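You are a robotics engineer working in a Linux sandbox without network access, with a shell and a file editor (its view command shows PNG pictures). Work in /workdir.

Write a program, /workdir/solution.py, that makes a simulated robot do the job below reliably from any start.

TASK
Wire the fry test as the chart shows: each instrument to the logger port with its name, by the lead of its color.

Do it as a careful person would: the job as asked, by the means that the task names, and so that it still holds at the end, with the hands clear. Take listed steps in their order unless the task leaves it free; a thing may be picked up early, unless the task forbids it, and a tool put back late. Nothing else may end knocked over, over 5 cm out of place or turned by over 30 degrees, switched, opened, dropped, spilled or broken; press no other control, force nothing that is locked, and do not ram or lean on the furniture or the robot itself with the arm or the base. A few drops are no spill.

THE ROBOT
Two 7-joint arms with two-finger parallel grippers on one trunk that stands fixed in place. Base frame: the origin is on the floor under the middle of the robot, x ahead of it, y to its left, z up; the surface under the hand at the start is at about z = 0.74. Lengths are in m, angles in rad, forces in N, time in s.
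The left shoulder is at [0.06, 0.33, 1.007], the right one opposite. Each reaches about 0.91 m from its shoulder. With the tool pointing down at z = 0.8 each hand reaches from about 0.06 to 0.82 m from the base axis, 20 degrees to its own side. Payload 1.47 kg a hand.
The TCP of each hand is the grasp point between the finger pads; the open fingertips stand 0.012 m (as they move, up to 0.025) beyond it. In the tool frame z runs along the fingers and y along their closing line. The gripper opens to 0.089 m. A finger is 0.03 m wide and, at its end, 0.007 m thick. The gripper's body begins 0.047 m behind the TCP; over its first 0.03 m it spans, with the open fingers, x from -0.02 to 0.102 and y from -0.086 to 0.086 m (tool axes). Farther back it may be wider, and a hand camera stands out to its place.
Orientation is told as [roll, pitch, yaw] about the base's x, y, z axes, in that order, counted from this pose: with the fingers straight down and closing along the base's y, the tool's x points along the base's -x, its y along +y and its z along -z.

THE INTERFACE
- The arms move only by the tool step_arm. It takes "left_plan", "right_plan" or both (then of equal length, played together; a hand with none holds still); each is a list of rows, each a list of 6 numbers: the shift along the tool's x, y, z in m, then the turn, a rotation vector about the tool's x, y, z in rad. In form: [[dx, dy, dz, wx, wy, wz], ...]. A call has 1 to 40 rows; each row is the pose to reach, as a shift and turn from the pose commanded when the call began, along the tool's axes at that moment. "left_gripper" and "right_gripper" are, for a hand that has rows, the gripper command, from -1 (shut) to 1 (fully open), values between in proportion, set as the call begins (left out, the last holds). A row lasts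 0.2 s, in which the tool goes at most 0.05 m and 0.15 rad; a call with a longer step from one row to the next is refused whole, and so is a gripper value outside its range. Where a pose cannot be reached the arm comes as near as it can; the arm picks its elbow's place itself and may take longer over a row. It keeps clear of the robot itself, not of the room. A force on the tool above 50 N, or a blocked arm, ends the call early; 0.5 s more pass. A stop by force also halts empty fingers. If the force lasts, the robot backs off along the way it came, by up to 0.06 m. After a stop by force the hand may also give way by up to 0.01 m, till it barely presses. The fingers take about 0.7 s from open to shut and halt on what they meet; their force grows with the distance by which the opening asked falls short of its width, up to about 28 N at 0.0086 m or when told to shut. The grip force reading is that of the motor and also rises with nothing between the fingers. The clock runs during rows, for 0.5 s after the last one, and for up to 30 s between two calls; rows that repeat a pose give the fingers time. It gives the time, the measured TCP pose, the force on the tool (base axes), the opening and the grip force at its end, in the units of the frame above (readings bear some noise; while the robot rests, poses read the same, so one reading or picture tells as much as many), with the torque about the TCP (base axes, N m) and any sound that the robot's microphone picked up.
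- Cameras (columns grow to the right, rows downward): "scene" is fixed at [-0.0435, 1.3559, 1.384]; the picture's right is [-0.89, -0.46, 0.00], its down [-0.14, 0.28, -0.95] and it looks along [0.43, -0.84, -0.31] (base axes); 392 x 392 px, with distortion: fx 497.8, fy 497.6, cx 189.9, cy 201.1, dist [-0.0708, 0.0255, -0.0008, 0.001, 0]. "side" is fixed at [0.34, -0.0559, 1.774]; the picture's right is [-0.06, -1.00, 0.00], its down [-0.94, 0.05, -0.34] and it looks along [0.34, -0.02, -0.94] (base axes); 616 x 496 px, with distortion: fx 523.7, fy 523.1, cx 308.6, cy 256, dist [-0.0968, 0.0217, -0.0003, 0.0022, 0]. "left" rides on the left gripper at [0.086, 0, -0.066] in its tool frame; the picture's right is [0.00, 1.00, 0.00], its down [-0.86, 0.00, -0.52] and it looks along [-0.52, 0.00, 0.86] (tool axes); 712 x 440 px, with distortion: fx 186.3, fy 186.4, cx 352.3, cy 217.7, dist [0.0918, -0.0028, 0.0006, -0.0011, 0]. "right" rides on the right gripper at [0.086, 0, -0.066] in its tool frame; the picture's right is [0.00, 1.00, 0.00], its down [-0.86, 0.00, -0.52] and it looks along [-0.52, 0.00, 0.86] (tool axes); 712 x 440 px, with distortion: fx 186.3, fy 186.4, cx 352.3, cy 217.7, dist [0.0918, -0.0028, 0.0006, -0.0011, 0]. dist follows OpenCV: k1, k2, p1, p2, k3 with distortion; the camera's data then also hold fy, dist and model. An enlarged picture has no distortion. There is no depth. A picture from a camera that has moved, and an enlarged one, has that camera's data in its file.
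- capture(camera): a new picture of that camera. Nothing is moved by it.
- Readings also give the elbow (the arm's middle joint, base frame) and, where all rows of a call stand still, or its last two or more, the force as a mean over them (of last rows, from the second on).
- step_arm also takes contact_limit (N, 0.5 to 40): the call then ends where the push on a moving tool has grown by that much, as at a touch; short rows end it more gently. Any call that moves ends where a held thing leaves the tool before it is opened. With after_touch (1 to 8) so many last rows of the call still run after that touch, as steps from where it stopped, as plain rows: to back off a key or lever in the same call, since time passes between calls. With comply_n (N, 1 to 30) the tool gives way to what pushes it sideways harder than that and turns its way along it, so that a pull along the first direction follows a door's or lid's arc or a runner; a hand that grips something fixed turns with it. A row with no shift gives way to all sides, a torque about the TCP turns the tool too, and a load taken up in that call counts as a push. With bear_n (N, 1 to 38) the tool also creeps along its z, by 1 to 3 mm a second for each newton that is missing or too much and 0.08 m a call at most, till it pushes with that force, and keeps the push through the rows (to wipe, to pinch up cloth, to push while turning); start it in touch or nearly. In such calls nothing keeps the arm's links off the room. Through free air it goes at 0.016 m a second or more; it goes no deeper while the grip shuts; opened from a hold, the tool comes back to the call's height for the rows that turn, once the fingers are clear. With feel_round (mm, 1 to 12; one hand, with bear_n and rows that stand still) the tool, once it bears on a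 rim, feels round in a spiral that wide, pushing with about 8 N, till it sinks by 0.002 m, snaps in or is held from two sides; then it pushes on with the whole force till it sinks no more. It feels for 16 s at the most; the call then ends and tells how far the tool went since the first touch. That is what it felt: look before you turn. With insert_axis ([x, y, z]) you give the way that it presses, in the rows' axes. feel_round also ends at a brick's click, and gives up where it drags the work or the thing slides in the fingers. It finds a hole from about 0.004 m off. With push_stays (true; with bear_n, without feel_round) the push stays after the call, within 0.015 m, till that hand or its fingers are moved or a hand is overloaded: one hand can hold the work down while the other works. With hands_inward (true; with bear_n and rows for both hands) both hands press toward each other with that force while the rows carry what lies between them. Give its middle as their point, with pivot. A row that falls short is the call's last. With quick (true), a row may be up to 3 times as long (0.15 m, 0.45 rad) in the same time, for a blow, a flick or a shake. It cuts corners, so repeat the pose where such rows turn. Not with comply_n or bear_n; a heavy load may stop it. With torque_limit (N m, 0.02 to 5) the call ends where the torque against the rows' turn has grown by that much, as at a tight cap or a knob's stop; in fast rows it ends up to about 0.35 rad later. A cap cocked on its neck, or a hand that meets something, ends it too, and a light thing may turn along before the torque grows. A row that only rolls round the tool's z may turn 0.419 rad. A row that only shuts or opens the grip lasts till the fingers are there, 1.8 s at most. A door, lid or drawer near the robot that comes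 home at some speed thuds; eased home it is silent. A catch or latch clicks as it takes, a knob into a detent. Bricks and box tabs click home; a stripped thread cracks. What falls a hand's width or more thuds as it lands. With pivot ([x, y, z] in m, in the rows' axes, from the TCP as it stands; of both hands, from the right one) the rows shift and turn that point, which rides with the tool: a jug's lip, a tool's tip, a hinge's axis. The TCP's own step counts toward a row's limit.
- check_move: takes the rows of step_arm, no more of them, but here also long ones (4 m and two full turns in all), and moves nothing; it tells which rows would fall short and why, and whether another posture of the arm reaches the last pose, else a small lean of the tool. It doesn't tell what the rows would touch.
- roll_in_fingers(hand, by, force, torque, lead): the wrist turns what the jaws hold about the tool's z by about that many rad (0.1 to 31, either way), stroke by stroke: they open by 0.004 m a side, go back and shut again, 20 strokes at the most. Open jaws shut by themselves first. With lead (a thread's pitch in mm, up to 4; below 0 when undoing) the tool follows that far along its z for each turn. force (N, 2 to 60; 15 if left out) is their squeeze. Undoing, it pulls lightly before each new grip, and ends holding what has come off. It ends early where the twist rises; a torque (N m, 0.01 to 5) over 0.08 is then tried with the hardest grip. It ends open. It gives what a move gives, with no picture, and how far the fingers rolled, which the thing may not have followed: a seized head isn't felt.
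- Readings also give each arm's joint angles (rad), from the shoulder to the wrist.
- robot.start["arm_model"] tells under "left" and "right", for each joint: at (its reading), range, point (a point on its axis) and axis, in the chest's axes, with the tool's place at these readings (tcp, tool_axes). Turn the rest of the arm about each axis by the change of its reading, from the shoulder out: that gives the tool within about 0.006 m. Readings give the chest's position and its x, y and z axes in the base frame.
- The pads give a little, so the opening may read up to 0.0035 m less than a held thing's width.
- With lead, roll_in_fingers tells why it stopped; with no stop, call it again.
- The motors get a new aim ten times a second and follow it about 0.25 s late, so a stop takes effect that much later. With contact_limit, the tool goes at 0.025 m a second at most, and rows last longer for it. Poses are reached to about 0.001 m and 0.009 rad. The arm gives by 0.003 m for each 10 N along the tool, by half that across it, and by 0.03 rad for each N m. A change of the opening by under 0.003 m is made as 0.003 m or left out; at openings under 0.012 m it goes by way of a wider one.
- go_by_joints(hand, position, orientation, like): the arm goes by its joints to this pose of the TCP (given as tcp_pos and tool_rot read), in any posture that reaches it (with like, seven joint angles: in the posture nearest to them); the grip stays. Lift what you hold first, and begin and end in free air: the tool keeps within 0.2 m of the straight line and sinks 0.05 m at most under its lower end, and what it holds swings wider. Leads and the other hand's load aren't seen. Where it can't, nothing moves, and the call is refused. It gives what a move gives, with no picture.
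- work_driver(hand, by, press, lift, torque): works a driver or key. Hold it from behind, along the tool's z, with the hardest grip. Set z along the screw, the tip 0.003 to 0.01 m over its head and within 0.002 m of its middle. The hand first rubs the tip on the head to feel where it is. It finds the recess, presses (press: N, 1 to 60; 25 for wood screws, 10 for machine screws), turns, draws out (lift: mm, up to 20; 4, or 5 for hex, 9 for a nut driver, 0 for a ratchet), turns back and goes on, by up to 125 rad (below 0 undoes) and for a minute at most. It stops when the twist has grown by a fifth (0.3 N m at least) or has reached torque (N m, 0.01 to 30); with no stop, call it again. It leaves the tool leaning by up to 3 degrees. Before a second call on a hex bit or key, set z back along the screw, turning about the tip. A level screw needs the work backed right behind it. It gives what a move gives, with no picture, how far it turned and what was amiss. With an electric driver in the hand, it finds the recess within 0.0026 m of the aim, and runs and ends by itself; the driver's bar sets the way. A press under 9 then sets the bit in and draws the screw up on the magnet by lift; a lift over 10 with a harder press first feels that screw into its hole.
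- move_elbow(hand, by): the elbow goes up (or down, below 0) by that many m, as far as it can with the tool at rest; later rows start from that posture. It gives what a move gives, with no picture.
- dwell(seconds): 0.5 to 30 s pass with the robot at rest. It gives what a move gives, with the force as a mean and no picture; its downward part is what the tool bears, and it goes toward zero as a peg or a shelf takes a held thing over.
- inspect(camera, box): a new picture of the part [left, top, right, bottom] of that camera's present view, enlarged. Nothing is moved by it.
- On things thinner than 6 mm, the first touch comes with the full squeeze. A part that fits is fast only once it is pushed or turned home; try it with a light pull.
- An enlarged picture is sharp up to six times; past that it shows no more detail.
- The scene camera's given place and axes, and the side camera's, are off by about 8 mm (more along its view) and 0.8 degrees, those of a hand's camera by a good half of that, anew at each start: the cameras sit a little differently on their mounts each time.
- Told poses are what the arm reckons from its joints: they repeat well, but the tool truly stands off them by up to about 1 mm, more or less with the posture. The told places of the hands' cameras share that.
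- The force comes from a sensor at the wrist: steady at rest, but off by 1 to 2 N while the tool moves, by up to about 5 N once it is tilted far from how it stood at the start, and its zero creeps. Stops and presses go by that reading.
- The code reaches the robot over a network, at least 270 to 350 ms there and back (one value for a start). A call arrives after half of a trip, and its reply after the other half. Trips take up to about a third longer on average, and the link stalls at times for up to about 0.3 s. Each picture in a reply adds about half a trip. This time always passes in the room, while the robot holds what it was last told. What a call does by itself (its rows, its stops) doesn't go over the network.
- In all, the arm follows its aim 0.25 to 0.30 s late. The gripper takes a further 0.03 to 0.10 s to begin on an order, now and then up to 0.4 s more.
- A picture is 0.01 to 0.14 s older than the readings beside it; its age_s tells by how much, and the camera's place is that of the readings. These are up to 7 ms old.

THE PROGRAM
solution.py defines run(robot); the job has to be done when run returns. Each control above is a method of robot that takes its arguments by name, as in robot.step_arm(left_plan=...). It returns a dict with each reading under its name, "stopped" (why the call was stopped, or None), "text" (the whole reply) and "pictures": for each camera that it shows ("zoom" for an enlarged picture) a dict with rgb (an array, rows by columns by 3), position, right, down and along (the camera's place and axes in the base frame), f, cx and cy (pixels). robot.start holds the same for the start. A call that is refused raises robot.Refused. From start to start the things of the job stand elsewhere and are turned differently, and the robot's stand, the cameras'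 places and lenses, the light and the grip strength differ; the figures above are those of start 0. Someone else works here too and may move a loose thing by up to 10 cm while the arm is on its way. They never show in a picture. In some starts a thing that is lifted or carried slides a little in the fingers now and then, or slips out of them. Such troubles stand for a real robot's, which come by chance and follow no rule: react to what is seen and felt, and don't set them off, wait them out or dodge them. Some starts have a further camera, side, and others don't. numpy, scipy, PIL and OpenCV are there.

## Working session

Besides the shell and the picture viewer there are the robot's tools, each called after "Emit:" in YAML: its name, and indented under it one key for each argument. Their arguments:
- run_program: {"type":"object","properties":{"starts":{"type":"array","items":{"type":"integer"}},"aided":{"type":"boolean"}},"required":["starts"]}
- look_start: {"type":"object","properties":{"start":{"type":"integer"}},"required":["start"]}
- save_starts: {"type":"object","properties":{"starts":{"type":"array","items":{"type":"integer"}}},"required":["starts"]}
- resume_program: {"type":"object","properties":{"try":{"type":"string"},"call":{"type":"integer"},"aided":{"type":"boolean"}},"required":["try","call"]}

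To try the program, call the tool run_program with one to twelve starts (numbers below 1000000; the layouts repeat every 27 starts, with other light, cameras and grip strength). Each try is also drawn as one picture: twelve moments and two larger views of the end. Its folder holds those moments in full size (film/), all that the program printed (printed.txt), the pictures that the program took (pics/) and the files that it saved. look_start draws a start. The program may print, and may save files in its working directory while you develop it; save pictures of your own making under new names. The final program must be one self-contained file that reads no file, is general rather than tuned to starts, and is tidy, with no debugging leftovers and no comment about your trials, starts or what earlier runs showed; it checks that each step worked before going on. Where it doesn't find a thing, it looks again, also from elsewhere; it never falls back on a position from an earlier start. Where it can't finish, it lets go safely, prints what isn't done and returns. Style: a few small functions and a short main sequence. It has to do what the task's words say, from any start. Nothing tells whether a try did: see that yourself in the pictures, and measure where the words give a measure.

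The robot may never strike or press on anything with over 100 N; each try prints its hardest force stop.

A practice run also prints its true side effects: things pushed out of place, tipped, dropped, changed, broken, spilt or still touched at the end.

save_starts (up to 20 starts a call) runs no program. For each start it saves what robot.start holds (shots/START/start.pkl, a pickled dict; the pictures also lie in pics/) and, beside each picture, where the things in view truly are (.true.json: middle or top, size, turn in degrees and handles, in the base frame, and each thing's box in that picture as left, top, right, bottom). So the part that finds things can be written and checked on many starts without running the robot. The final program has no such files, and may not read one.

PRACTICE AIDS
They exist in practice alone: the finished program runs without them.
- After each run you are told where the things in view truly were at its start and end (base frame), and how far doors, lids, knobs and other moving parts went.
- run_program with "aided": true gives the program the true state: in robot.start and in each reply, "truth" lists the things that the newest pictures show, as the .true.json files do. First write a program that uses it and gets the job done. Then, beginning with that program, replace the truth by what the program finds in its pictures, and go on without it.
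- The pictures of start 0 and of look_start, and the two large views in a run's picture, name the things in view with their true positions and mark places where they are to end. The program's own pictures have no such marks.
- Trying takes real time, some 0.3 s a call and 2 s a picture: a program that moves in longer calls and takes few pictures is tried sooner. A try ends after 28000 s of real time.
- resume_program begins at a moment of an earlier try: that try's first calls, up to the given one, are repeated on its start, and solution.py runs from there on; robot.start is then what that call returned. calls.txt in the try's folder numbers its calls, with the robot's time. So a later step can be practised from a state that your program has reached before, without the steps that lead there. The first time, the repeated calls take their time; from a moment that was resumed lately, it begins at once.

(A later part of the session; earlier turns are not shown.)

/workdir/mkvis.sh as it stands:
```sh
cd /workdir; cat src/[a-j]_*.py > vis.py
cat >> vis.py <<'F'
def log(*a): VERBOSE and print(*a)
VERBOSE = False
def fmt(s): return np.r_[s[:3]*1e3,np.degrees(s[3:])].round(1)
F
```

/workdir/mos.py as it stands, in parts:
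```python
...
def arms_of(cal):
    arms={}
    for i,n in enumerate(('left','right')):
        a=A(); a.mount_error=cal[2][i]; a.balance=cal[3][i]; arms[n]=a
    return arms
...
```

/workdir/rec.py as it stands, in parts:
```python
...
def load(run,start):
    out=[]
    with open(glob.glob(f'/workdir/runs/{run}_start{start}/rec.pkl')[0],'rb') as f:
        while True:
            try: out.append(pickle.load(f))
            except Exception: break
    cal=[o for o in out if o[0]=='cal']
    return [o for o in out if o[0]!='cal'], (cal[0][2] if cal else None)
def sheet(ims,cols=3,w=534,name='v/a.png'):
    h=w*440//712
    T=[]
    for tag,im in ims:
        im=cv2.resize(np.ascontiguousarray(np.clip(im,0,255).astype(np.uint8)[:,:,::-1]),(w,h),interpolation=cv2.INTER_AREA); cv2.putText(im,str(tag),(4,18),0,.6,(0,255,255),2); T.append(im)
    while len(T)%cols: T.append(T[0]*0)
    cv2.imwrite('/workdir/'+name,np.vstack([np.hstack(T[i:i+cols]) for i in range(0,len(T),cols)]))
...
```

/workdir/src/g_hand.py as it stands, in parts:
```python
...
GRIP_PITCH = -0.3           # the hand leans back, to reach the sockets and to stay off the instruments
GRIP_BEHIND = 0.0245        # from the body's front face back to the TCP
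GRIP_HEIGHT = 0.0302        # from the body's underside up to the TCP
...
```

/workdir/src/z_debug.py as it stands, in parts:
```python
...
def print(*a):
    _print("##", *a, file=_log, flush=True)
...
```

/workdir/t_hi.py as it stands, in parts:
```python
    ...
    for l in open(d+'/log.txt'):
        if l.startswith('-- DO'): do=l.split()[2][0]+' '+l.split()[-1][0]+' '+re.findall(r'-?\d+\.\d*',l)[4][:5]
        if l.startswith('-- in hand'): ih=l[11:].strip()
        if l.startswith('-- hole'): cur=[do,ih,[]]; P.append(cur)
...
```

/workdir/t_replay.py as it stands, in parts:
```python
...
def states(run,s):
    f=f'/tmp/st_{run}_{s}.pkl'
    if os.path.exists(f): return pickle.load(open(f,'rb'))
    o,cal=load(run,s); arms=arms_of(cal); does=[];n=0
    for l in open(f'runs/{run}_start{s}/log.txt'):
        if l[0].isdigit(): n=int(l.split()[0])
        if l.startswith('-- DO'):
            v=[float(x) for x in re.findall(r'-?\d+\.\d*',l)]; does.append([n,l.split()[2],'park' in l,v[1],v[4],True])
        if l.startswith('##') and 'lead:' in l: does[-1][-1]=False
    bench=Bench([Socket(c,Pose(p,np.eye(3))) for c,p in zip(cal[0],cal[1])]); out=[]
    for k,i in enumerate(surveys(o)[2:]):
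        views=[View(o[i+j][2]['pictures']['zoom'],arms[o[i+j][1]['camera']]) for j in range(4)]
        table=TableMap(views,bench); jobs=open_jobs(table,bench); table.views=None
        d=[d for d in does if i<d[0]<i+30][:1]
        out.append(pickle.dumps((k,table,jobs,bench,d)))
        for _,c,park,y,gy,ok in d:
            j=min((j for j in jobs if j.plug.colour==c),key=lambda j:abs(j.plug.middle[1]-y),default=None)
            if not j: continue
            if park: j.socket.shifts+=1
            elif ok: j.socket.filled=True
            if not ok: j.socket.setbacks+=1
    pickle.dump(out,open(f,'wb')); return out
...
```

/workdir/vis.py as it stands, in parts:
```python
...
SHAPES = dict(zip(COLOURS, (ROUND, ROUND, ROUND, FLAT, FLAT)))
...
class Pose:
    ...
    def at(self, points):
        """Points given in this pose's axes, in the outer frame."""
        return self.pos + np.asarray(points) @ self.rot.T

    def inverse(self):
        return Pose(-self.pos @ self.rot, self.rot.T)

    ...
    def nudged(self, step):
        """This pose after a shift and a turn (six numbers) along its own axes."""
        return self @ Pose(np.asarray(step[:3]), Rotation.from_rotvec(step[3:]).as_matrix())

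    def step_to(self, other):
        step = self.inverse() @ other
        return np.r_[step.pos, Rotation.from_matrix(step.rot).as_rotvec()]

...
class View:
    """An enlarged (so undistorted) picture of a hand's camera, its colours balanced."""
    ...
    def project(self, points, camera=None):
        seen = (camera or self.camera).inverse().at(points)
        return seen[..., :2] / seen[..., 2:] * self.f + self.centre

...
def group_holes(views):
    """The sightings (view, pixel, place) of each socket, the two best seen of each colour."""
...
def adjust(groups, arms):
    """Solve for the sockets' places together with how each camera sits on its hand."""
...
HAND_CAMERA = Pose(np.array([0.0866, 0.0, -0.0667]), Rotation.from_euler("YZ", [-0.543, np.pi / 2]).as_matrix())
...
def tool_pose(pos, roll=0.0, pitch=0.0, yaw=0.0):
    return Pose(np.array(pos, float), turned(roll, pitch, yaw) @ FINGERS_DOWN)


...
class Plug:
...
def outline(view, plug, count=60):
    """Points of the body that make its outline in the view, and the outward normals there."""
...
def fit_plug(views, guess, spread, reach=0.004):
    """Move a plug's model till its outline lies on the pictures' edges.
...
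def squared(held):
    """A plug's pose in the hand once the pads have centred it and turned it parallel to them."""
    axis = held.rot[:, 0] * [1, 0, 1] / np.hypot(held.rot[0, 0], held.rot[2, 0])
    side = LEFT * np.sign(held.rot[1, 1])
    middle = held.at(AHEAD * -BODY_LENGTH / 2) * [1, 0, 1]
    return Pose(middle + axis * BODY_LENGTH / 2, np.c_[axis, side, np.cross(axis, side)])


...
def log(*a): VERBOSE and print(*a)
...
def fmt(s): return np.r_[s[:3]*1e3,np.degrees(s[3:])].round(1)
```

```bash
cd /workdir; sh mkvis.sh; sed -n 1,25p mos.py; cat > t_cal.py <<'EOF'
import vis,sys,pickle,os,glob
from vis import *
from rec import load
from mos import arms_of
from multiprocessing import Pool
Y0={0:-.03,1:.07,2:.02,3:-.03,4:.07,5:-.03,6:.07,7:.12,8:.12,11:.12,14:.07,20:.07,22:-.03,23:-.08,24:-.03}
OFF={'yellow':(.250,.084),'red':(.165,.042),'green':(0,-.165),'white':(-.042,-.255),'blue':(-.084,-.345)}
def calviews(run,s):
    f=f'/tmp/cv_{run}_{s}.pkl'
    if os.path.exists(f): return pickle.load(open(f,'rb'))
    out=[]
    with open(f'runs/{run}_start{s}/rec.pkl','rb') as h:
        while True:
            o=pickle.load(h)
            if o[0]=='cal': cal=o[2]; break
            if o[0]=='inspect': out.append((o[1]['camera'],o[2]['pictures']['zoom']))
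    pickle.dump((out,cal),open(f,'wb')); return out,cal
class A:
    def __init__(s,n,b): s.name=n; s.balance=b; s.mount_error=np.zeros(6)
def setup(run,s):
    pics,cal=calviews(run,s)
    arms=[A('left',cal[3][0]),A('right',cal[3][1])]
    views=[View(p,arms[c=='right']) for c,p in pics[4:]]
    return arms,views,cal
def errors(groups,places):
    best=None
    for y0 in (-.08,-.03,.02,.07,.12):
        e=np.array([p-[.7155,min((y0+o for o in OFF[c]),key=lambda y:abs(y-p[1])),.7763] for (c,_),p in zip(groups,places)])
        if best is None or abs(e).sum()<abs(best).sum(): best=e
    return best*1e3
def work(a):
    arms,views,cal=setup(*a)
    groups=group_holes(views); places=adjust(groups,arms)
    res=np.array([np.linalg.norm(v.project(p,v.told.nudged(v.arm.mount_error))-px) for (_,g),p in zip(groups,places) for v,px,_ in g])
    e=errors(groups,places)
    return f'{a[0]} {a[1]:>7} n={len(res)} min{min(len(g) for _,g in groups)} res med {np.median(res):.2f} p90 {np.percentile(res,90):.2f} max {res.max():.1f} | err max {abs(e).max(0).round(1)} sd {e.std(0).round(1)}', abs(e).max()
if __name__=='__main__':
    L=[(r,d.split('start')[1]) for r in sys.argv[1:] for d in sorted(glob.glob(f'runs/{r}_start*'))]
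    with Pool(os.cpu_count()) as p: R=p.map(work,L)
    R.sort(key=lambda r:-r[1])
    for l,_ in R[:10]+R[-3:]: print(l)
    print(len(R),'median of max',np.median([r[1] for r in R]))
EOF
nproc; time python3 t_cal.py 014 015 019 020 021 022
```

```text
from vis import *
from rec import load
import sys,re
class A: pass
def arms_of(cal):
    arms={}
    for i,n in enumerate(('left','right')):
        a=A(); a.mount_error=cal[2][i]; a.balance=cal[3][i]; arms[n]=a
    return arms
def surveys(o):
    i=0; out=[]
    while i<len(o)-3:
        if all(o[i+k][0]=='inspect' for k in range(4)) and o[i][1]['camera']!=o[i+3][1]['camera']: out.append(i); i+=4
        else: i+=1
    return out
def mosaic(views,res=.0015,yr=(.52,-.52),xr=(.75,.45)):
    xs=np.arange(xr[0],xr[1],-res); ys=np.arange(yr[0],yr[1],-res)
    P=np.stack([*np.meshgrid(xs,ys,indexing='ij'),np.full((len(xs),len(ys)),.746)],-1)
    out=np.zeros(P.shape,np.float32); best=np.full(P.shape[:2],9.)
    for v in views:
        px=v.project(P); h,w=v.rgb.shape[:2]
        d=np.linalg.norm(P-v.camera.pos,axis=-1)
        ok=(px[...,0]>1)&(px[...,0]<w-2)&(px[...,1]>1)&(px[...,1]<h-2)&(d<best)
        out[ok]=v.sample(px)[ok]; best[ok]=d[ok]
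    return out
2
020    2715 n=68 min4 res med 0.37 p90 1.63 max 4.3 | err max [3.1 0.2 1.2] sd [0.7 0.1 0.5]
022    8113 n=75 min2 res med 0.81 p90 2.34 max 4.3 | err max [3.1 2.6 1.7] sd [1.6 0.8 0.7]
021    5410 n=73 min4 res med 0.46 p90 1.31 max 1.9 | err max [2.5 1.5 1. ] sd [0.5 0.2 0.3]
019    1088 n=65 min3 res med 0.36 p90 1.05 max 1.5 | err max [1.7 1.1 0.7] sd [0.5 0.2 0.3]
015  700003 n=75 min5 res med 0.30 p90 0.66 max 1.1 | err max [1.7 0.6 1. ] sd [0.2 0.1 0.3]
021    5412 n=76 min5 res med 0.48 p90 1.17 max 2.7 | err max [1.5 1.7 1.7] sd [0.5 0.4 0.3]
014      21 n=74 min5 res med 0.49 p90 1.11 max 1.5 | err max [0.8 1.7 0.9] sd [0.4 0.3 0.1]
021    5418 n=70 min5 res med 0.21 p90 0.47 max 0.9 | err max [1.6 0.6 0.6] sd [0.3 0.1 0.2]
019    1091 n=71 min3 res med 0.41 p90 0.72 max 1.1 | err max [1.4 1.4 1.6] sd [0.4 0.3 0.4]
021    5409 n=69 min4 res med 0.38 p90 0.68 max 0.9 | err max [1.6 0.4 1.1] sd [0.3 0.1 0.2]
021    5400 n=149 min6 res med 0.31 p90 0.62 max 1.4 | err max [0.5 0.2 0.5] sd [0.1 0.1 0.1]
020    2708 n=76 min3 res med 0.36 p90 1.09 max 1.5 | err max [0.4 0.5 0.5] sd [0.2 0.2 0.2]
014      14 n=75 min5 res med 0.32 p90 0.78 max 1.0 | err max [0.2 0.4 0.3] sd [0.1 0.1 0.1]
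59 median of max 0.9885524020347702
real	2m2.327s
user	3m34.168s
sys	0m3.029s
```

```bash
cd /workdir; cat > t_cal2.py <<'EOF'
from t_cal import *
np.set_printoptions(precision=1,suppress=True,linewidth=200)
arms,views,cal=setup(*sys.argv[1:3])
groups=group_holes(views); places=adjust(groups,arms)
print([ (a.mount_error*1e3).round(1) for a in arms]); print(errors(groups,places).T)
for i,v in enumerate(views):
    print(i,v.arm.name[0],round(v.f),' '.join(f'{c[0]}{k%2}{(v.project(p,v.told.nudged(v.arm.mount_error))-px)}'.replace('  ',' ') for k,((c,g),p) in enumerate(zip(groups,places)) for w,px,_ in g if w is v))
from rec import sheet
sheet([(i,views[i].rgb) for i in map(int,sys.argv[3:])],cols=2,w=712)
EOF
python3 t_cal2.py 022 8113 10 11 12 13
```

```text
[array([ 1.1, -3.3, -7.3, -6.6, 14.3,  8.7]), array([ 2.2,  5.8,  3.9, 13.1, -1.4,  9.7])]
[[ 0.8  1.4  1.6  1.6  0.5  2.3 -1.1  2.2 -3.1  1.7]
 [-0.5  0.3 -0.2  0.4  0.4  0.4  0.8  0.4  2.6  0.4]
 [ 1.   0.5  0.5  0.3 -0.2 -0.2  0.8 -0.4  1.7 -0.4]]
0 l 450 y0[-0.1 0.2] y1[0. 0.2] r0[0.2 0.5] r1[0.1 0.3] g1[0.5 0.5] w1[-0.2 0.4] b1[-0. -0.4]
1 l 450 y0[0.2 0.2]
2 r 450 g0[-0.5 -0.1] w0[-0.1 -0. ]
3 r 450 y1[-1.3 -1.2] r0[-0. -1.5] r1[-0.3 -0.6] g0[-0.5 -0.1] w0[ 0.1 -0. ] b1[-0.9 0.4]
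4 l 386 y0[-1.1 -0.5] y1[-1.7 -0.9] r0[-1.4 -0.7]
5 l 386 y0[ 2. -0.] y1[1.1 0.2] r0[1.3 0.4] r1[0.7 0.2]
6 l 386 y0[-0.1 -0.3] y1[-0.4 -0.6] r0[-0.1 -0.2] r1[-0.4 -0.7] g1[ 0.4 -0.3] w1[-0. -0.6]
7 l 386 y0[0.7 0.2] y1[0.6 0.7] r0[0.3 0.7] r1[0.5 0.5]
8 l 386 y0[-0.7 0.1] y1[-1.6 0.4] r0[-1.9 0.4] r1[-2.3 0.3] g1[-3.1 0.7]
9 l 386 y1[ 0.7 -0.2] r0[-0.5 -0.1] r1[ 0.6 -0.4] g1[ 0.8 -0.3] w1[ 0.6 -0.6] b1[-0.2 -1.3]
10 r 386 g0[1.2 0.3] w0[0.4 0.3] b0[-0.  0.1] b1[1.7 0.5]
11 r 386 g0[-0.3 0.1] w0[ 0.1 -0.8] w1[-0.1 1.2] b1[-0.8 0.8]
12 r 386 r1[2.7 3.4] g0[0. 2.3] g1[0.9 4.2] w0[-0.3 1.4] w1[0.5 3.9] b1[0.2 3.3]
13 r 386 g0[ 0.8 -1.3] g1[ 0.3 -2.4] w0[ 0.3 -0.4] w1[-0.1 -1.9] b0[ 0. -0.1] b1[ 0. -1.9]
14 r 386 r1[-3.8 -2.1] g0[-0.2 -0.1] g1[-2.1 -0.5] w1[-0.9 -0.4] b1[-0.4 -0.4]
15 r 386 y1[0.3 0.2] r0[ 1.1 -0.4] r1[-0.1 0.2] g1[-0.3 0.6] w1[0.3 0.7] b1[1. 0.4]
```

View /workdir/v/a.png

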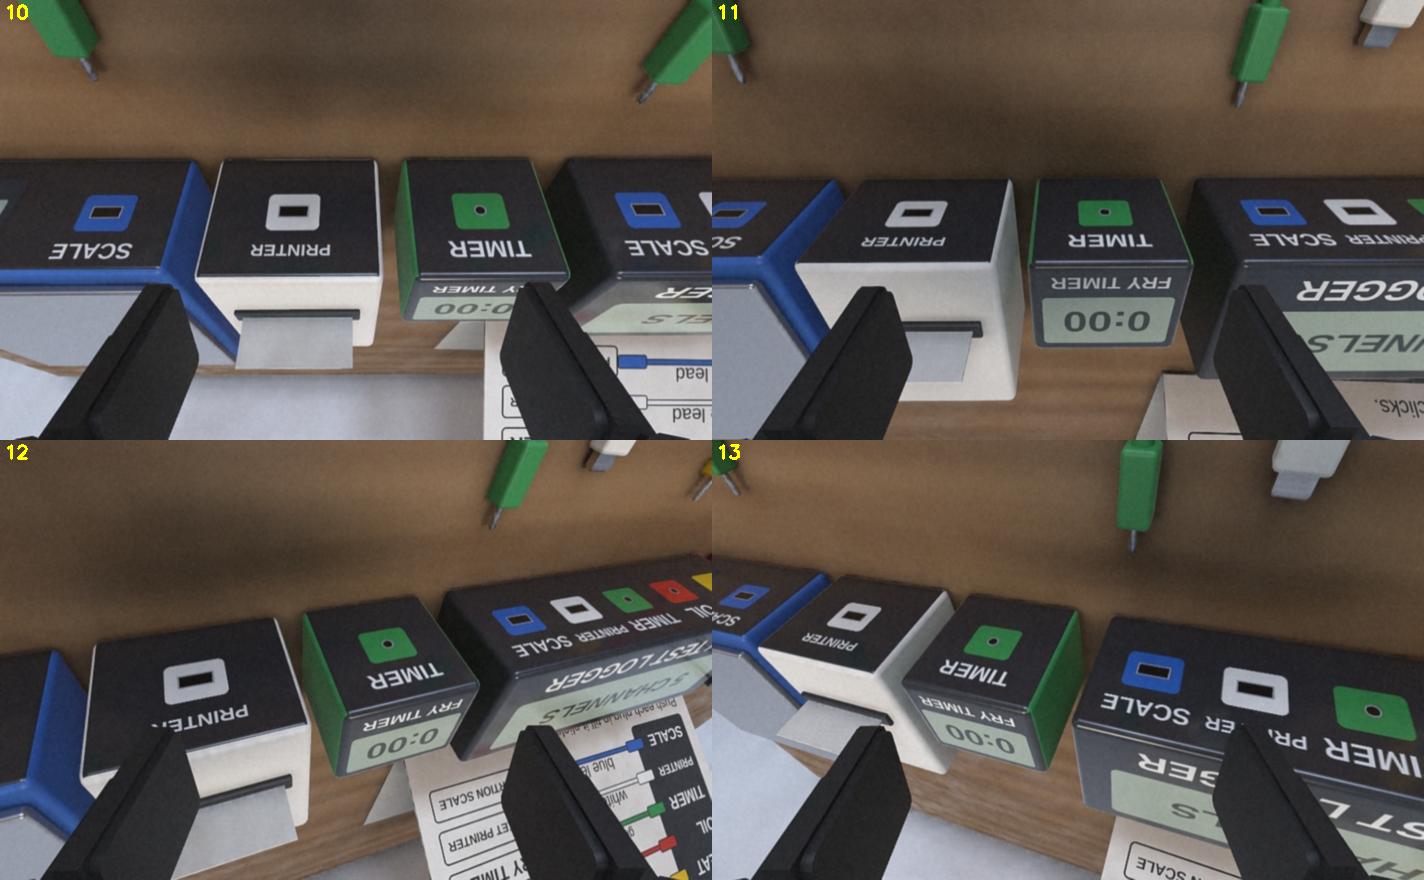

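```bash
cd /workdir; cat > t_cal3.py <<'EOF'
from t_cal import *
np.set_printoptions(precision=2,suppress=True,linewidth=200)
def grab(a):
    arms,views,cal=setup(*a); groups=group_holes(views)
    obs=[(k,views.index(v),*px) for k,(c,g) in enumerate(groups) for v,px,_ in g]
    return a,[c for c,_ in groups],np.array([g[0][2] for _,g in groups]),np.array(obs),[(int(v.arm.name=='right'),v.told.pos,v.told.rot,v.f,v.centre) for v in views]
if __name__=='__main__':
    L=[(r,d.split('start')[1]) for r in sys.argv[1:] for d in sorted(glob.glob(f'runs/{r}_start*'))]
    with Pool(2) as p: R=p.map(grab,L)
    pickle.dump(R,open('/tmp/calobs.pkl','wb'))
EOF
python3 t_cal3.py 014 015 019 020 021 022
cat > t_cal4.py <<'EOF'
from t_cal import *
np.set_printoptions(precision=2,suppress=True,linewidth=200)
R=pickle.load(open('/tmp/calobs.pkl','rb'))
def solve(rec,plane=None,focal=None,pv=None,pr=None,pp=None):
    a,cols,guess,obs,V=rec
    k,vi,px=obs[:,0].astype(int),obs[:,1].astype(int),obs[:,2:]
    arm=np.array([v[0] for v in V]); P=np.array([v[1] for v in V]); Rm=np.array([v[2] for v in V]); F=np.array([v[3] for v in V]); C=np.array([v[4] for v in V])
    nv=len(V); n=len(cols)
    def split(u): return u[:12].reshape(2,6),u[12:12+3*n].reshape(-1,3),u[12+3*n:14+3*n],u[14+3*n:].reshape(nv,-1)
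    def misfit(u,raw=False):
        e,pl,fs,ve=split(u)
        E=e[arm].copy()
        if pv: E[:,:3]+=ve[:,:3]
        if pr: E[:,3:]+=ve[:,-3:]
        pos=P+np.einsum('vij,vj->vi',Rm,E[:,:3]); rot=Rm@Rotation.from_rotvec(E[:,3:]).as_matrix()
        s=np.einsum('oij,oi->oj',rot[vi],pl[k]-pos[vi])
        r=s[:,:2]/s[:,2:]*(F*(1+fs[arm]))[vi,None]+C[vi]-px
        if raw: return r
        out=[r.ravel()/(pp or .7),e.ravel()/np.tile([.004]*3+[.007]*3,2),fs/(focal or 1e-6)]
        if plane: out.append(((pl-pl.mean(0))[:,::2]/plane).ravel())
        if pv: out.append(ve[:,:3].ravel()/pv)
        if pr: out.append(ve[:,-3:].ravel()/pr)
        return np.concatenate(out)
    u=least_squares(misfit,np.r_[np.zeros(12),guess.ravel(),0,0,np.zeros(nv*3*(bool(pv)+bool(pr)))],loss='soft_l1',x_scale=.001,max_nfev=60).x
    e,pl,fs,ve=split(u)
    return errors([(c,0) for c in cols],pl),np.linalg.norm(misfit(u,True),axis=1),fs,e
def ev(kw):
    S=[solve(r,**kw) for r in R]
    mx=np.array([abs(s[0]).max(0) for s in S])
    w=np.argsort(-mx.max(1))[:3]
    return f'{kw}: rms {np.sqrt(np.mean([(s[0]**2).mean(0) for s in S],0))} p90 {np.percentile(mx,90,axis=0)} max {mx.max(0)} res {np.mean([np.median(s[1]) for s in S]):.2f} fsd {np.std([s[2] for s in S])*100:.2f}% worst {[R[i][0][1] for i in w]}'
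if __name__=='__main__':
    with Pool(2) as p:
        for l in p.imap(ev,eval(sys.argv[1])): print(l,flush=True)
EOF
export OMP_NUM_THREADS=1 OPENBLAS_NUM_THREADS=1; time python3 t_cal4.py "[{},dict(plane=.0003),dict(focal=.01),dict(plane=.0003,focal=.01),dict(plane=.0003,pv=.0005),dict(plane=.0003,pv=.0005,pr=.002)]"
```

```text
{}: rms [0.69 0.58 0.45] p90 [1.59 1.24 1.13] max [3.12 2.64 1.72] res 0.37 fsd 0.00% worst ['2715', '8113', '5410']
{'plane': 0.0003}: rms [0.6  0.57 0.38] p90 [1.15 1.07 0.78] max [1.78 1.81 1.1 ] res 0.38 fsd 0.00% worst ['21', '8113', '5410']
{'focal': 0.01}: rms [0.68 0.57 0.43] p90 [1.52 1.24 1.02] max [3.27 2.08 1.73] res 0.37 fsd 0.31% worst ['2715', '5410', '8113']
{'plane': 0.0003, 'focal': 0.01}: rms [0.6  0.56 0.36] p90 [1.15 1.07 0.75] max [1.64 1.77 0.9 ] res 0.38 fsd 0.34% worst ['21', '5412', '8113']
{'plane': 0.0003, 'pv': 0.0005}: rms [0.7  0.62 0.37] p90 [1.2  1.25 0.71] max [2.06 1.6  0.94] res 0.14 fsd 0.00% worst ['8113', '2715', '21']
{'plane': 0.0003, 'pv': 0.0005, 'pr': 0.002}: rms [0.67 0.61 0.38] p90 [1.2  1.19 0.69] max [1.82 1.5  1.1 ] res 0.11 fsd 0.00% worst ['2715', '8113', '5410']
real	0m20.295s
user	0m32.355s
sys	0m0.246s
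```

```bash
cd /workdir; cat > t_cal5.py <<'EOF'
from t_cal4 import *
import re
def inhand(run,s):
    out={'l':[],'r':[]}
    for l in open(f'runs/{run}_start{s}/log.txt'):
        if l.startswith('-- DO'): a=l.split()[-1][0]; first=True
        if l.startswith('-- in hand') and first:
            v=[float(x) for x in re.findall(r'-?\d+\.\d*',l)]; first=False
            if abs(v[0])<.6 and v[-1]>.8: out[a].append(v[1:3])
    return np.array([np.median(out[a],0) if out[a] else [np.nan]*2 for a in 'lr'])
IH=np.array([inhand(*r[0]) for r in R])
held=tool_pose([0,0,0],pitch=GRIP_PITCH).inverse()@Pose(np.array([GRIP_BEHIND-.008,0,-(GRIP_HEIGHT-.0065)]),np.eye(3))
def shift(e0,e1):
    c0,c1=HAND_CAMERA.nudged(e0),HAND_CAMERA.nudged(e1)
    ray=c1.rot@c0.inverse().at(held.pos); o=held.inverse().at(c1.pos); d=held.rot.T@ray
    return (o+d*(-o[0]/d[0]))[1:]*1e3
base=[solve(r)[3] for r in R]
def ev2(kw):
    S=[solve(r,**kw)[3] for r in R]
    X=np.array([[IH[i,a]+shift(base[i][a],S[i][a]) for a in (0,1)] for i in range(len(R))])
    X=X-np.nanmean(X,0)*[0,1]
    i=[r[0][1] for r in R].index('8113')
    return f'{kw}: rms y,z {np.sqrt(np.nanmean(X**2,(0,1)))} max {np.nanmax(abs(X),(0,1))} 8113 {X[i,1]}'
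if __name__=='__main__':
    with Pool(2) as p:
        for l in p.imap(ev2,eval(sys.argv[1])): print(l,flush=True)
EOF
export OMP_NUM_THREADS=1 OPENBLAS_NUM_THREADS=1; time python3 t_cal5.py "[{},dict(plane=.0003),dict(plane=.0001),dict(plane=.0003,focal=.01),dict(plane=.0003,pv=.0005),dict(plane=.0003,pv=.0005,pr=.002),dict(plane=.0003,pr=.003),dict(plane=.0002,pv=.0003,pr=.001,pp=.3)]"
```

```text
{}: rms y,z [0.69 0.23] max [2.3  0.97] 8113 [2.   0.42]
{'plane': 0.0003}: rms y,z [0.69 0.26] max [2.29 0.93] 8113 [2.05 0.81]
{'plane': 0.0001}: rms y,z [0.7  0.27] max [2.27 0.92] 8113 [2.06 0.77]
{'plane': 0.0003, 'focal': 0.01}: rms y,z [0.66 0.29] max [2.18 1.09] 8113 [1.77 1.09]
{'plane': 0.0003, 'pv': 0.0005}: rms y,z [0.71 0.36] max [2.71 1.16] 8113 [2.71 0.59]
{'plane': 0.0003, 'pv': 0.0005, 'pr': 0.002}: rms y,z [0.66 0.38] max [2.21 1.16] 8113 [2.21 0.53]
{'plane': 0.0003, 'pr': 0.003}: rms y,z [0.64 0.4 ] max [2.14 1.12] 8113 [2.14 0.36]
{'plane': 0.0002, 'pv': 0.0003, 'pr': 0.001, 'pp': 0.3}: rms y,z [0.64 0.37] max [2.16 1.2 ] 8113 [2.16 0.42]
real	0m44.363s
user	1m1.960s
sys	0m0.419s
```

```bash
cd /workdir; cat > t_sl.py <<'EOF'
import glob,re,sys,numpy as np
N=lambda l:[float(x) for x in re.findall(r'-?\d+\.\d*',l)]
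rows=[]
for run in sys.argv[1:]:
  for d in sorted(glob.glob(f'runs/{run}_start*')):
    cur=None
    for l in open(d+'/log.txt'):
        if l.startswith('-- DO'): do=l.split()[2][0]+' '+l.split()[-1][0]+' '+re.findall(r'-?\d+\.\d*',l)[4][:5]; k=0; cur=None
        if l.startswith('-- slid'): sl=N(l)
        if l.startswith('-- in hand'): k+=1; cur=dict(d=d[5:],do=do,sl=sl,ih=N(l),k=k,P=[]); rows.append(cur)
        if l.startswith('-- push') and cur: cur['P'].append(N(l)+['True' in l])
for acc in (True,False):
    S=[r for r in rows if (r['sl']==r['ih'] and abs(r['sl'][0])>.5)==acc and r['k']==1 and r['P']]
    F=np.array([-min(p[3] for p in r['P']) for r in S]); C=np.array([any(p[-1] for p in r['P']) for r in S])
    print('accepted' if acc else 'kept',len(S),'clicked',C.sum(),'force>28:',(F>28).sum(),'median',np.median(F))
    if acc:
        for r,f,c in zip(S,F,C): print('  ',r['d'],r['do'],r['sl'],round(f),c,round(r['P'][-1][0]-(14 if r['do'][0] in 'yrg' else 9),1))
    else:
        for r,f,c in zip(S,F,C):
            if f>28 or not c: print('  ',r['d'],r['do'],r['sl'],r['ih'][::2],round(f),c,round(r['P'][-1][0]-(14 if r['do'][0] in 'yrg' else 9),1))
EOF
python3 t_sl.py 019 020 021 022
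```

```text
accepted 19 clicked 15 force>28: 13 median 33.6
   019_start1080 y l 0.219 [4.3, 0.1, -0.8, -0.2, -1.0, -0.1, 1.0] 44 False 6.3
   019_start1084 g l 0.069 [2.1, -0.2, -0.6, -0.3, 4.6, -0.1, 1.0] 31 True 3.4
   019_start1088 y l 0.204 [2.1, -0.1, 3.1, 0.4, -3.8, -0.2, 1.0] 15 True -0.4
   019_start1088 g r -0.04 [4.5, 1.1, -0.7, 0.7, -3.2, 0.0, 1.0] 30 True 4.9
   019_start1091 y l 0.203 [3.6, -0.3, -1.2, -0.4, 3.2, 0.2, 1.0] 31 True 5.9
   020_start2700 r l 0.134 [2.0, -0.1, -0.6, -0.1, -1.9, 0.2, 1.0] 26 True 1.6
   020_start2709 g l 0.02 [3.9, 0.6, -1.6, -0.4, -0.6, -0.0, 1.0] 38 True 6.3
   020_start2718 y l 0.103 [3.7, -0.3, -0.8, 0.2, -2.8, -0.1, 1.0] 38 True 4.9
   021_start5408 y l 0.369 [4.1, 1.1, -1.2, -0.6, -2.8, 0.2, 1.0] 37 True 7.3
   021_start5418 y l 0.104 [2.6, -0.2, -0.7, 0.6, -2.2, 0.1, 1.0] 36 True 3.3
   021_start5418 r l 0.185 [4.5, 0.3, -1.6, 0.3, -3.0, -0.1, 1.0] 39 False 6.7
   022_start8101 y l 0.154 [1.2, 0.9, -0.4, -1.5, -4.0, -0.1, 1.0] 16 True 1.3
   022_start8101 r l 0.112 [2.0, 1.1, -0.9, -1.2, -1.2, -0.2, 1.0] 17 True 2.0
   022_start8105 y l 0.219 [4.3, -0.2, -1.5, -0.3, -3.9, 0.1, 1.0] 39 False 6.7
   022_start8105 y l 0.219 [3.9, -0.4, -1.3, -0.1, -2.7, 0.1, 1.0] 38 True 5.2
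   022_start8111 y l 0.370 [-1.5, 0.1, 0.4, -1.2, 0.5, -0.1, 1.0] 21 True -1.1
   022_start8115 r l 0.063 [3.1, 1.0, -1.0, -0.5, -2.7, -0.0, 1.0] 34 True 4.5
   022_start8116 y l 0.054 [4.3, 1.3, -1.4, -0.4, -2.7, -0.2, 1.0] 5 False -5.0
   022_start8116 y l 0.220 [3.9, 1.4, -0.7, -0.7, -2.8, -0.1, 1.0] 34 True 5.5
kept 343 clicked 327 force>28: 5 median 17.6
   019_start1084 g l 0.069 [3.1, -0.4, -0.4, -0.3, -2.9, -0.1, 1.0] [0.0, 0.8, -0.2, 1.0] 0 False 2.3
   019_start1084 g r -0.09 [3.0, 0.2, -0.8, -0.0, -2.3, -0.0, 1.0] [0.0, 0.5, -0.2, 1.0] 4 False 3.3
   019_start1098 w r -0.02 [-0.7, 0.6, 0.7, 2.0, 0.5, 0.2, 0.71] [-0.1, 0.5, 0.1, 0.72] 16 False -8.6
   019_start1098 b r -0.06 [2.7, 0.1, -0.1, -1.4, -0.3, 0.3, 0.61] [0.1, 1.7, -0.0, 0.61] 34 False 3.7
   019_start1098 b r -0.06 [-1.0, 0.3, 1.8, 1.3, 0.9, 0.0, 0.62] [-0.0, 1.6, 0.0, 0.62] 19 False -7.3
   020_start2709 r l 0.185 [3.1, 0.5, -1.2, -0.2, 0.2, -0.2, 1.0] [0.1, 0.2, 0.2, 0.9] 30 True 1.4
   020_start2712 y l 0.103 [3.7, -1.1, -0.8, 2.3, -2.1, 0.0, 0.86] [0.1, 0.5, 0.3, 0.86] 39 False -0.4
   020_start2718 w r -0.02 [0.4, -1.0, 1.2, 0.8, -3.9, 0.3, 0.68] [-0.0, 0.2, -0.5, 0.8] 17 False -10.0
   021_start5400 w r -0.07 [-0.0, 0.3, -0.4, -0.3, -0.4, -0.1, 1.0] [-0.0, -0.4, -0.3, 1.0] 15 False -7.3
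   021_start5409 r l 0.185 [3.9, 0.4, -1.5, -0.2, -1.1, -0.1, 1.0] [0.1, 0.1, 0.1, 0.83] 34 True 1.0
   021_start5410 g r 0.019 [3.0, 1.5, -0.6, -0.7, -0.0, -0.3, 1.0] [0.1, 0.6, 0.2, 0.93] 31 True 2.0
   022_start8101 y l 0.320 [2.7, 1.2, -1.5, -0.0, -3.3, -0.3, 1.0] [-0.0, -0.4, -0.4, 1.0] 14 False -4.0
   022_start8102 b r -0.06 [-0.6, -0.0, 0.2, 4.8, 0.1, 0.2, 1.0] [-0.1, -0.0, -0.2, 1.0] 6 False -7.0
   022_start8105 y l 0.053 [2.0, -0.0, -0.5, -0.3, -1.6, -0.2, 0.86] [0.1, 0.3, 0.1, 0.79] 18 False -3.9
   022_start8107 g r -0.04 [3.8, 1.3, -1.0, -0.2, -2.9, -0.1, 1.0] [0.0, 0.4, -0.2, 1.0] 6 False -5.2
   022_start8113 y l 0.054 [1.8, -0.2, -0.3, -1.6, -2.1, -0.1, 0.93] [0.0, 0.3, -0.3, 0.87] 5 False -7.1
   022_start8113 b r -0.11 [0.1, 2.3, -0.0, 4.5, -0.4, 0.2, 1.0] [-0.0, 0.1, -0.2, 1.0] 15 False -7.6
   022_start8113 w r -0.28 [0.3, 2.0, 1.5, 0.3, -1.6, 0.1, 0.9] [-0.1, 1.6, -0.9, 0.87] 16 False -7.1
   022_start8114 y l 0.154 [2.2, 0.3, -0.6, 1.5, -2.3, 0.2, 1.0] [0.1, 0.3, -0.1, 1.0] 14 False -5.0
```

```bash
cd /workdir; cat > t_ih7.py <<'EOF'
from vis import *
from rec import load,sheet
from mos import arms_of
import re,sys,glob,pickle
from multiprocessing import Pool
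N=lambda l:[float(x) for x in re.findall(r'-?\d+\.\d*',l)]
def grab(a):
    run,s=a; rows=[];cur=None;n=0
    for l in open(f'runs/{run}_start{s}/log.txt'):
        if l[0].isdigit(): n=int(l.split()[0])
        if l.startswith('-- DO'): col=l.split()[2]; k=0; cur=None
        if l.startswith('-- down'): down=N(l)[:6]
        if l.startswith('-- slid'): sl=N(l)
        if l.startswith('-- in hand'): k+=1; cur=dict(a=a,n=n,col=col,sl=sl,ih=N(l),k=k,P=[],down=down); rows.append(cur)
        if l.startswith('-- push') and cur: cur['P'].append(N(l)+['True' in l])
    rows=[r for r in rows if r['k']==1 and r['P'] and (r['sl']==r['ih'] and abs(r['sl'][0])>.5 or r['ih'][-1]<.85 or max(-p[3] for p in r['P'])>28)]
    if not rows: return []
    o,cal=load(run,s); arms=arms_of(cal)
    for r in rows:
        name,kw,rep=o[r['n']]; c=kw['camera']; prev=o[r['n']-1][2]
        r['view']=(rep['pictures']['zoom'],arms[c].mount_error,arms[c].balance); r['tool']=(prev[c+'_tcp_pos'],prev[c+'_tool_rot'])
    return rows
if __name__=='__main__':
    L=[(r,d.split('start')[1]) for r in sys.argv[1:] for d in sorted(glob.glob(f'runs/{r}_start*'))]
    with Pool(2) as p: R=sum(p.map(grab,L),[])
    pickle.dump(R,open('/tmp/ih7.pkl','wb')); print(len(R))
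EOF
python3 t_ih7.py 019 020 021 022
cat > t_ih8.py <<'EOF'
from vis import *
from rec import sheet
import pickle,sys
R=pickle.load(open('/tmp/ih7.pkl','rb'))
class A: pass
def setup(r):
    a=A(); pic,a.mount_error,a.balance=r['view']; view=View(pic,a); tool=tool_pose(r['tool'][0],*r['tool'][1])
    c=r['col']; grip=tool_pose([-GRIP_BEHIND,0,GRIP_HEIGHT-SHAPES[c].height/2],pitch=GRIP_PITCH)
    d=np.array(r['down']); grip=grip.nudged(np.r_[d[:3]/1e3,np.radians(d[3:])])
    return view,Plug(c,tool@squared(grip.inverse()),held=True)
if __name__=='__main__':
    ims=[]
    for i,r in enumerate(R):
        view,guess=setup(r)
        kept,slid=(fit_plug([view],guess,[al,.003,.004,.1,p,.02]) for al,p in ((.0003,.01),(.003,.1)))
        F=max(-p[3] for p in r['P'])
        print(i,r['a'][1],r['col'][0],'ACC' if r['sl']==r['ih'] else '   ','kept',fmt(guess.pose.step_to(kept.pose))[1:5],round(kept.match,2),'slid',fmt(guess.pose.step_to(slid.pose))[:5],round(slid.match,2),'F',round(F),any(p[-1] for p in r['P']))
        if str(i) in sys.argv:
            im=np.ascontiguousarray(view.rgb.clip(0,255).astype(np.uint8))
            for p,col in ((kept,(0,255,255)),(slid,(255,0,255))):
                for q in view.project(p.pose.at(outline(view,p)[0])): cv2.circle(im,tuple(np.round(q).astype(int).tolist()),1,col,-1)
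            ims.append((i,im[:, 156:556].repeat(1,0)))
    if ims: cv2.imwrite('v/a.png',np.hstack([im for _,im in ims])[:,:,::-1])
EOF
python3 t_ih8.py
```

```text
55
0 1080 y ACC kept [ 0.   0.8 -0.1  0. ] 0.76 slid [ 4.4  0.1 -1.  -0.2 -1. ] 1.0 F 44 False
1 1084 g ACC kept [-0.3 -1.  -0.5 -0. ] 0.77 slid [ 1.3 -0.3 -1.8 -0.4  4.7] 1.0 F 31 True
2 1084 w     kept [ 0.2 -0.1  0.2 -0.5] 0.75 slid [ 0.7  0.2  0.4  0.1 -2.7] 0.9 F 18 True
3 1088 y ACC kept [ 0.1  2.7 -1.1 -0.1] 0.73 slid [ 1.8 -0.1  2.3  0.4 -3.7] 1.0 F 15 True
4 1088 g ACC kept [1.1 0.8 0.3 0.1] 0.8 slid [ 4.6  1.1 -1.   0.5 -3.2] 1.0 F 30 True
5 1088 y     kept [-0.3 -0.6 -1.2 -0.2] 0.81 slid [ 1.8 -0.5 -1.2 -0.3 -2. ] 0.9 F 19 True
6 1091 y ACC kept [-0.1  0.2 -0.4 -0. ] 0.73 slid [ 3.6 -0.3 -1.5 -0.3  3. ] 1.0 F 31 True
7 1091 y     kept [-0.3 -2.7 -1.1 -0.4] 0.9 slid [ 1.  -0.5 -3.  -0.7 -1.5] 1.0 F 17 True
8 1098 w     kept [0.6 0.5 1.8 0.1] 0.72 slid [-0.6  0.6  0.7  1.9  0.5] 0.71 F 16 False
9 1098 b     kept [ 0.1  2.2 -1.3 -0. ] 0.61 slid [ 3.1  0.1  0.1 -1.7  0. ] 0.61 F 34 False
10 1098 b     kept [0.4 2.  1.1 0. ] 0.62 slid [-0.2  0.3  1.7  1.3  0.8] 0.62 F 19 False
11 1098 b     kept [0.8 0.3 0.3 0.5] 0.84 slid [-0.7  0.7  0.6  0.7  1.3] 0.84 F 16 True
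12 1103 r     kept [ 0.7  0.2  0.9 -0.1] 0.83 slid [ 4.1  0.9 -1.4  0.3 -3.3] 1.0 F 16 True
13 2700 r ACC kept [-0.3  0.1  0.2 -0.1] 0.79 slid [ 2.1 -0.1 -0.7 -0.1 -1.9] 1.0 F 26 True
14 2704 w     kept [ 0.7 -0.7 -0.9 -0. ] 0.75 slid [ 0.9  0.6 -0.4 -0.8 -2.1] 0.9 F 14 True
15 2704 b     kept [ 0.9  0.3  0.4 -0.3] 0.84 slid [ 0.9  0.8  0.7  0.6 -2.6] 0.9 F 24 True
16 2708 g     kept [-0.8 -0.9 -0.9 -0.2] 0.7 slid [ 0.9 -1.  -1.2 -0.3 -2.6] 1.0 F 12 True
17 2709 r     kept [ 0.4 -0.1 -0.1  0.2] 0.9 slid [ 2.9  0.5 -1.4 -0.2  0.3] 1.0 F 30 True
18 2709 g ACC kept [ 0.6 -0.1 -0.5  0. ] 0.79 slid [ 3.9  0.5 -1.8 -0.5 -0.5] 1.0 F 38 True
19 2709 b     kept [ 0.6  2.2 -0.3 -0.3] 0.6 slid [2.7 0.1 0.4 5.1 0.5] 0.71 F 26 True
20 2712 y     kept [-0.9  1.   1.3  0.1] 0.86 slid [ 3.1 -1.1 -0.   2.3 -2.3] 0.86 F 39 False
21 2715 g     kept [-1.5  0.  -0.5  0.3] 0.83 slid [ 2.6 -1.7 -1.   0.  -0.9] 1.0 F 23 True
22 2715 y     kept [ 0.2  0.4 -0.9 -0.1] 0.83 slid [ 3.3  0.2 -0.9  0.4 -2.8] 1.0 F 18 True
23 2718 y ACC kept [-0.3 -0.4 -0.3 -0.3] 1.0 slid [ 2.8 -0.3 -1.4  0.1 -2.9] 1.0 F 38 True
24 2718 w     kept [-1.   0.5 -0.  -0.2] 0.8 slid [ 1.1 -0.9  1.2  0.8 -3.6] 0.67 F 17 False
25 5403 b     kept [ 1.2  0.4  0.1 -0.4] 0.94 slid [ 1.4  1.2 -0.   0.2 -3.4] 1.0 F 17 True
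26 5408 w     kept [1.2 0.7 1.8 0.6] 0.71 slid [-0.7  1.4  1.   0.7  1.8] 0.81 F 17 True
27 5408 y ACC kept [ 1.4  0.3 -2.2  0. ] 0.76 slid [ 4.2  1.1 -1.5 -0.6 -2.9] 1.0 F 37 True
28 5409 y     kept [0.4 0.4 1.4 0. ] 0.79 slid [ 3.3  0.6 -0.9 -0.1 -2.5] 1.0 F 19 True
29 5409 w     kept [-0.   0.1 -0.  -0.2] 0.75 slid [ 0.9  0.   0.5  0.2 -2.5] 0.9 F 20 True
30 5409 b     kept [ 0.3  0.1  0.2 -0.2] 0.84 slid [ 1.4  0.3  0.2  0.6 -2.9] 0.93 F 20 True
31 5409 r     kept [0.2 0.  0.7 0.1] 0.79 slid [ 3.9  0.4 -1.7 -0.2 -1.1] 1.0 F 34 True
32 5410 y     kept [-1.1  0.6 -0.3 -0. ] 0.83 slid [ 1.5 -1.2 -0.   0.3 -1.1] 0.83 F 17 True
33 5410 g     kept [ 1.4  0.5 -0.8  0.2] 0.93 slid [ 3.1  1.5 -0.7 -0.7 -0.1] 1.0 F 31 True
34 5410 r     kept [-1.6  0.1 -1.9 -0.2] 0.8 slid [ 2.1 -1.7 -0.7 -1.3 -1.7] 0.93 F 12 True
35 5410 y     kept [-1.2  0.4 -2.   0. ] 0.83 slid [ 2.2 -1.4 -0.5 -1.1 -1. ] 0.83 F 23 True
36 5412 w     kept [ 2.1  0.9  0.4 -1. ] 0.91 slid [ 1.2  2.1  0.4  0.5 -2.2] 0.87 F 21 True
37 5418 y ACC kept [-0.3  0.5  1.   0.1] 0.77 slid [ 4.3 -0.1 -1.2 -0.4 -3.2] 1.0 F 36 True
38 5418 r     kept [ 0.1 -0.2  0.6 -0.1] 0.83 slid [ 3.8  0.4 -1.6 -0.2 -3.2] 1.0 F 17 True
39 5418 r ACC kept [0.1 0.2 1.5 0.2] 0.79 slid [ 4.4  0.3 -1.5  0.1 -2.9] 1.0 F 39 False
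40 8101 y ACC kept [ 0.4 -0.   1.5 -0.2] 0.73 slid [ 1.2  0.9 -0.4 -1.5 -4. ] 1.0 F 16 True
41 8101 r ACC kept [ 0.9 -0.1  1.1  0. ] 0.81 slid [ 2.1  1.1 -1.  -1.3 -1.2] 1.0 F 17 True
42 8105 y     kept [ 0.1 -0.3 -0.6  0.1] 0.79 slid [ 1.8  0.  -1.1 -0.3 -1.5] 0.83 F 18 False
43 8105 w     kept [-0.1 -0.4 -0.3 -0.4] 0.84 slid [-0.  -0.   0.4 -0.1 -2.4] 0.87 F 20 True
44 8105 y ACC kept [ 0.2  0.1 -1.  -0.1] 0.79 slid [ 4.4 -0.2 -1.6 -0.2 -3.9] 1.0 F 39 False
45 8105 y ACC kept [ 0.   0.1 -1.7 -0. ] 0.76 slid [ 4.2 -0.4 -1.7 -0.1 -2.8] 1.0 F 38 True
46 8107 y     kept [-0.2 -0.1  0.9  0. ] 0.79 slid [ 3.  -0.1 -1.3  0.4 -1.8] 1.0 F 22 True
47 8111 b     kept [-0.4 -0.   0.4 -0.2] 0.84 slid [ 1.6 -0.2 -0.7  0.2 -1.4] 0.83 F 17 True
48 8111 y ACC kept [ 0.2 -0.2 -0.4 -0.2] 0.96 slid [-1.5  0.1  0.4 -1.1  0.5] 1.0 F 21 True
49 8113 r     kept [ 0.1  0.1 -2.  -0.2] 0.83 slid [ 3.  -0.  -1.1 -1.2 -2.8] 1.0 F 17 True
50 8115 r ACC kept [ 0.9 -0.4  0.2 -0.1] 0.86 slid [ 3.4  1.1 -1.9 -0.1 -3. ] 1.0 F 34 True
51 8116 y ACC kept [ 1.   0.2  0.8 -0. ] 0.77 slid [ 4.3  1.3 -1.2 -0.4 -3. ] 1.0 F 5 False
52 8116 r     kept [ 1.1 -0.6  0.8 -0.4] 0.77 slid [ 0.8  1.2 -0.8 -0.2 -1.8] 0.97 F 18 True
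53 8116 r     kept [ 0.8  0.3 -0.1 -0.1] 0.84 slid [ 1.7  0.9 -0.2 -0.7 -1.5] 1.0 F 21 True
54 8116 y ACC kept [ 1.1 -0.1  0.8  0. ] 0.81 slid [ 3.8  1.4 -1.3 -0.9 -2.7] 1.0 F 34 True
```

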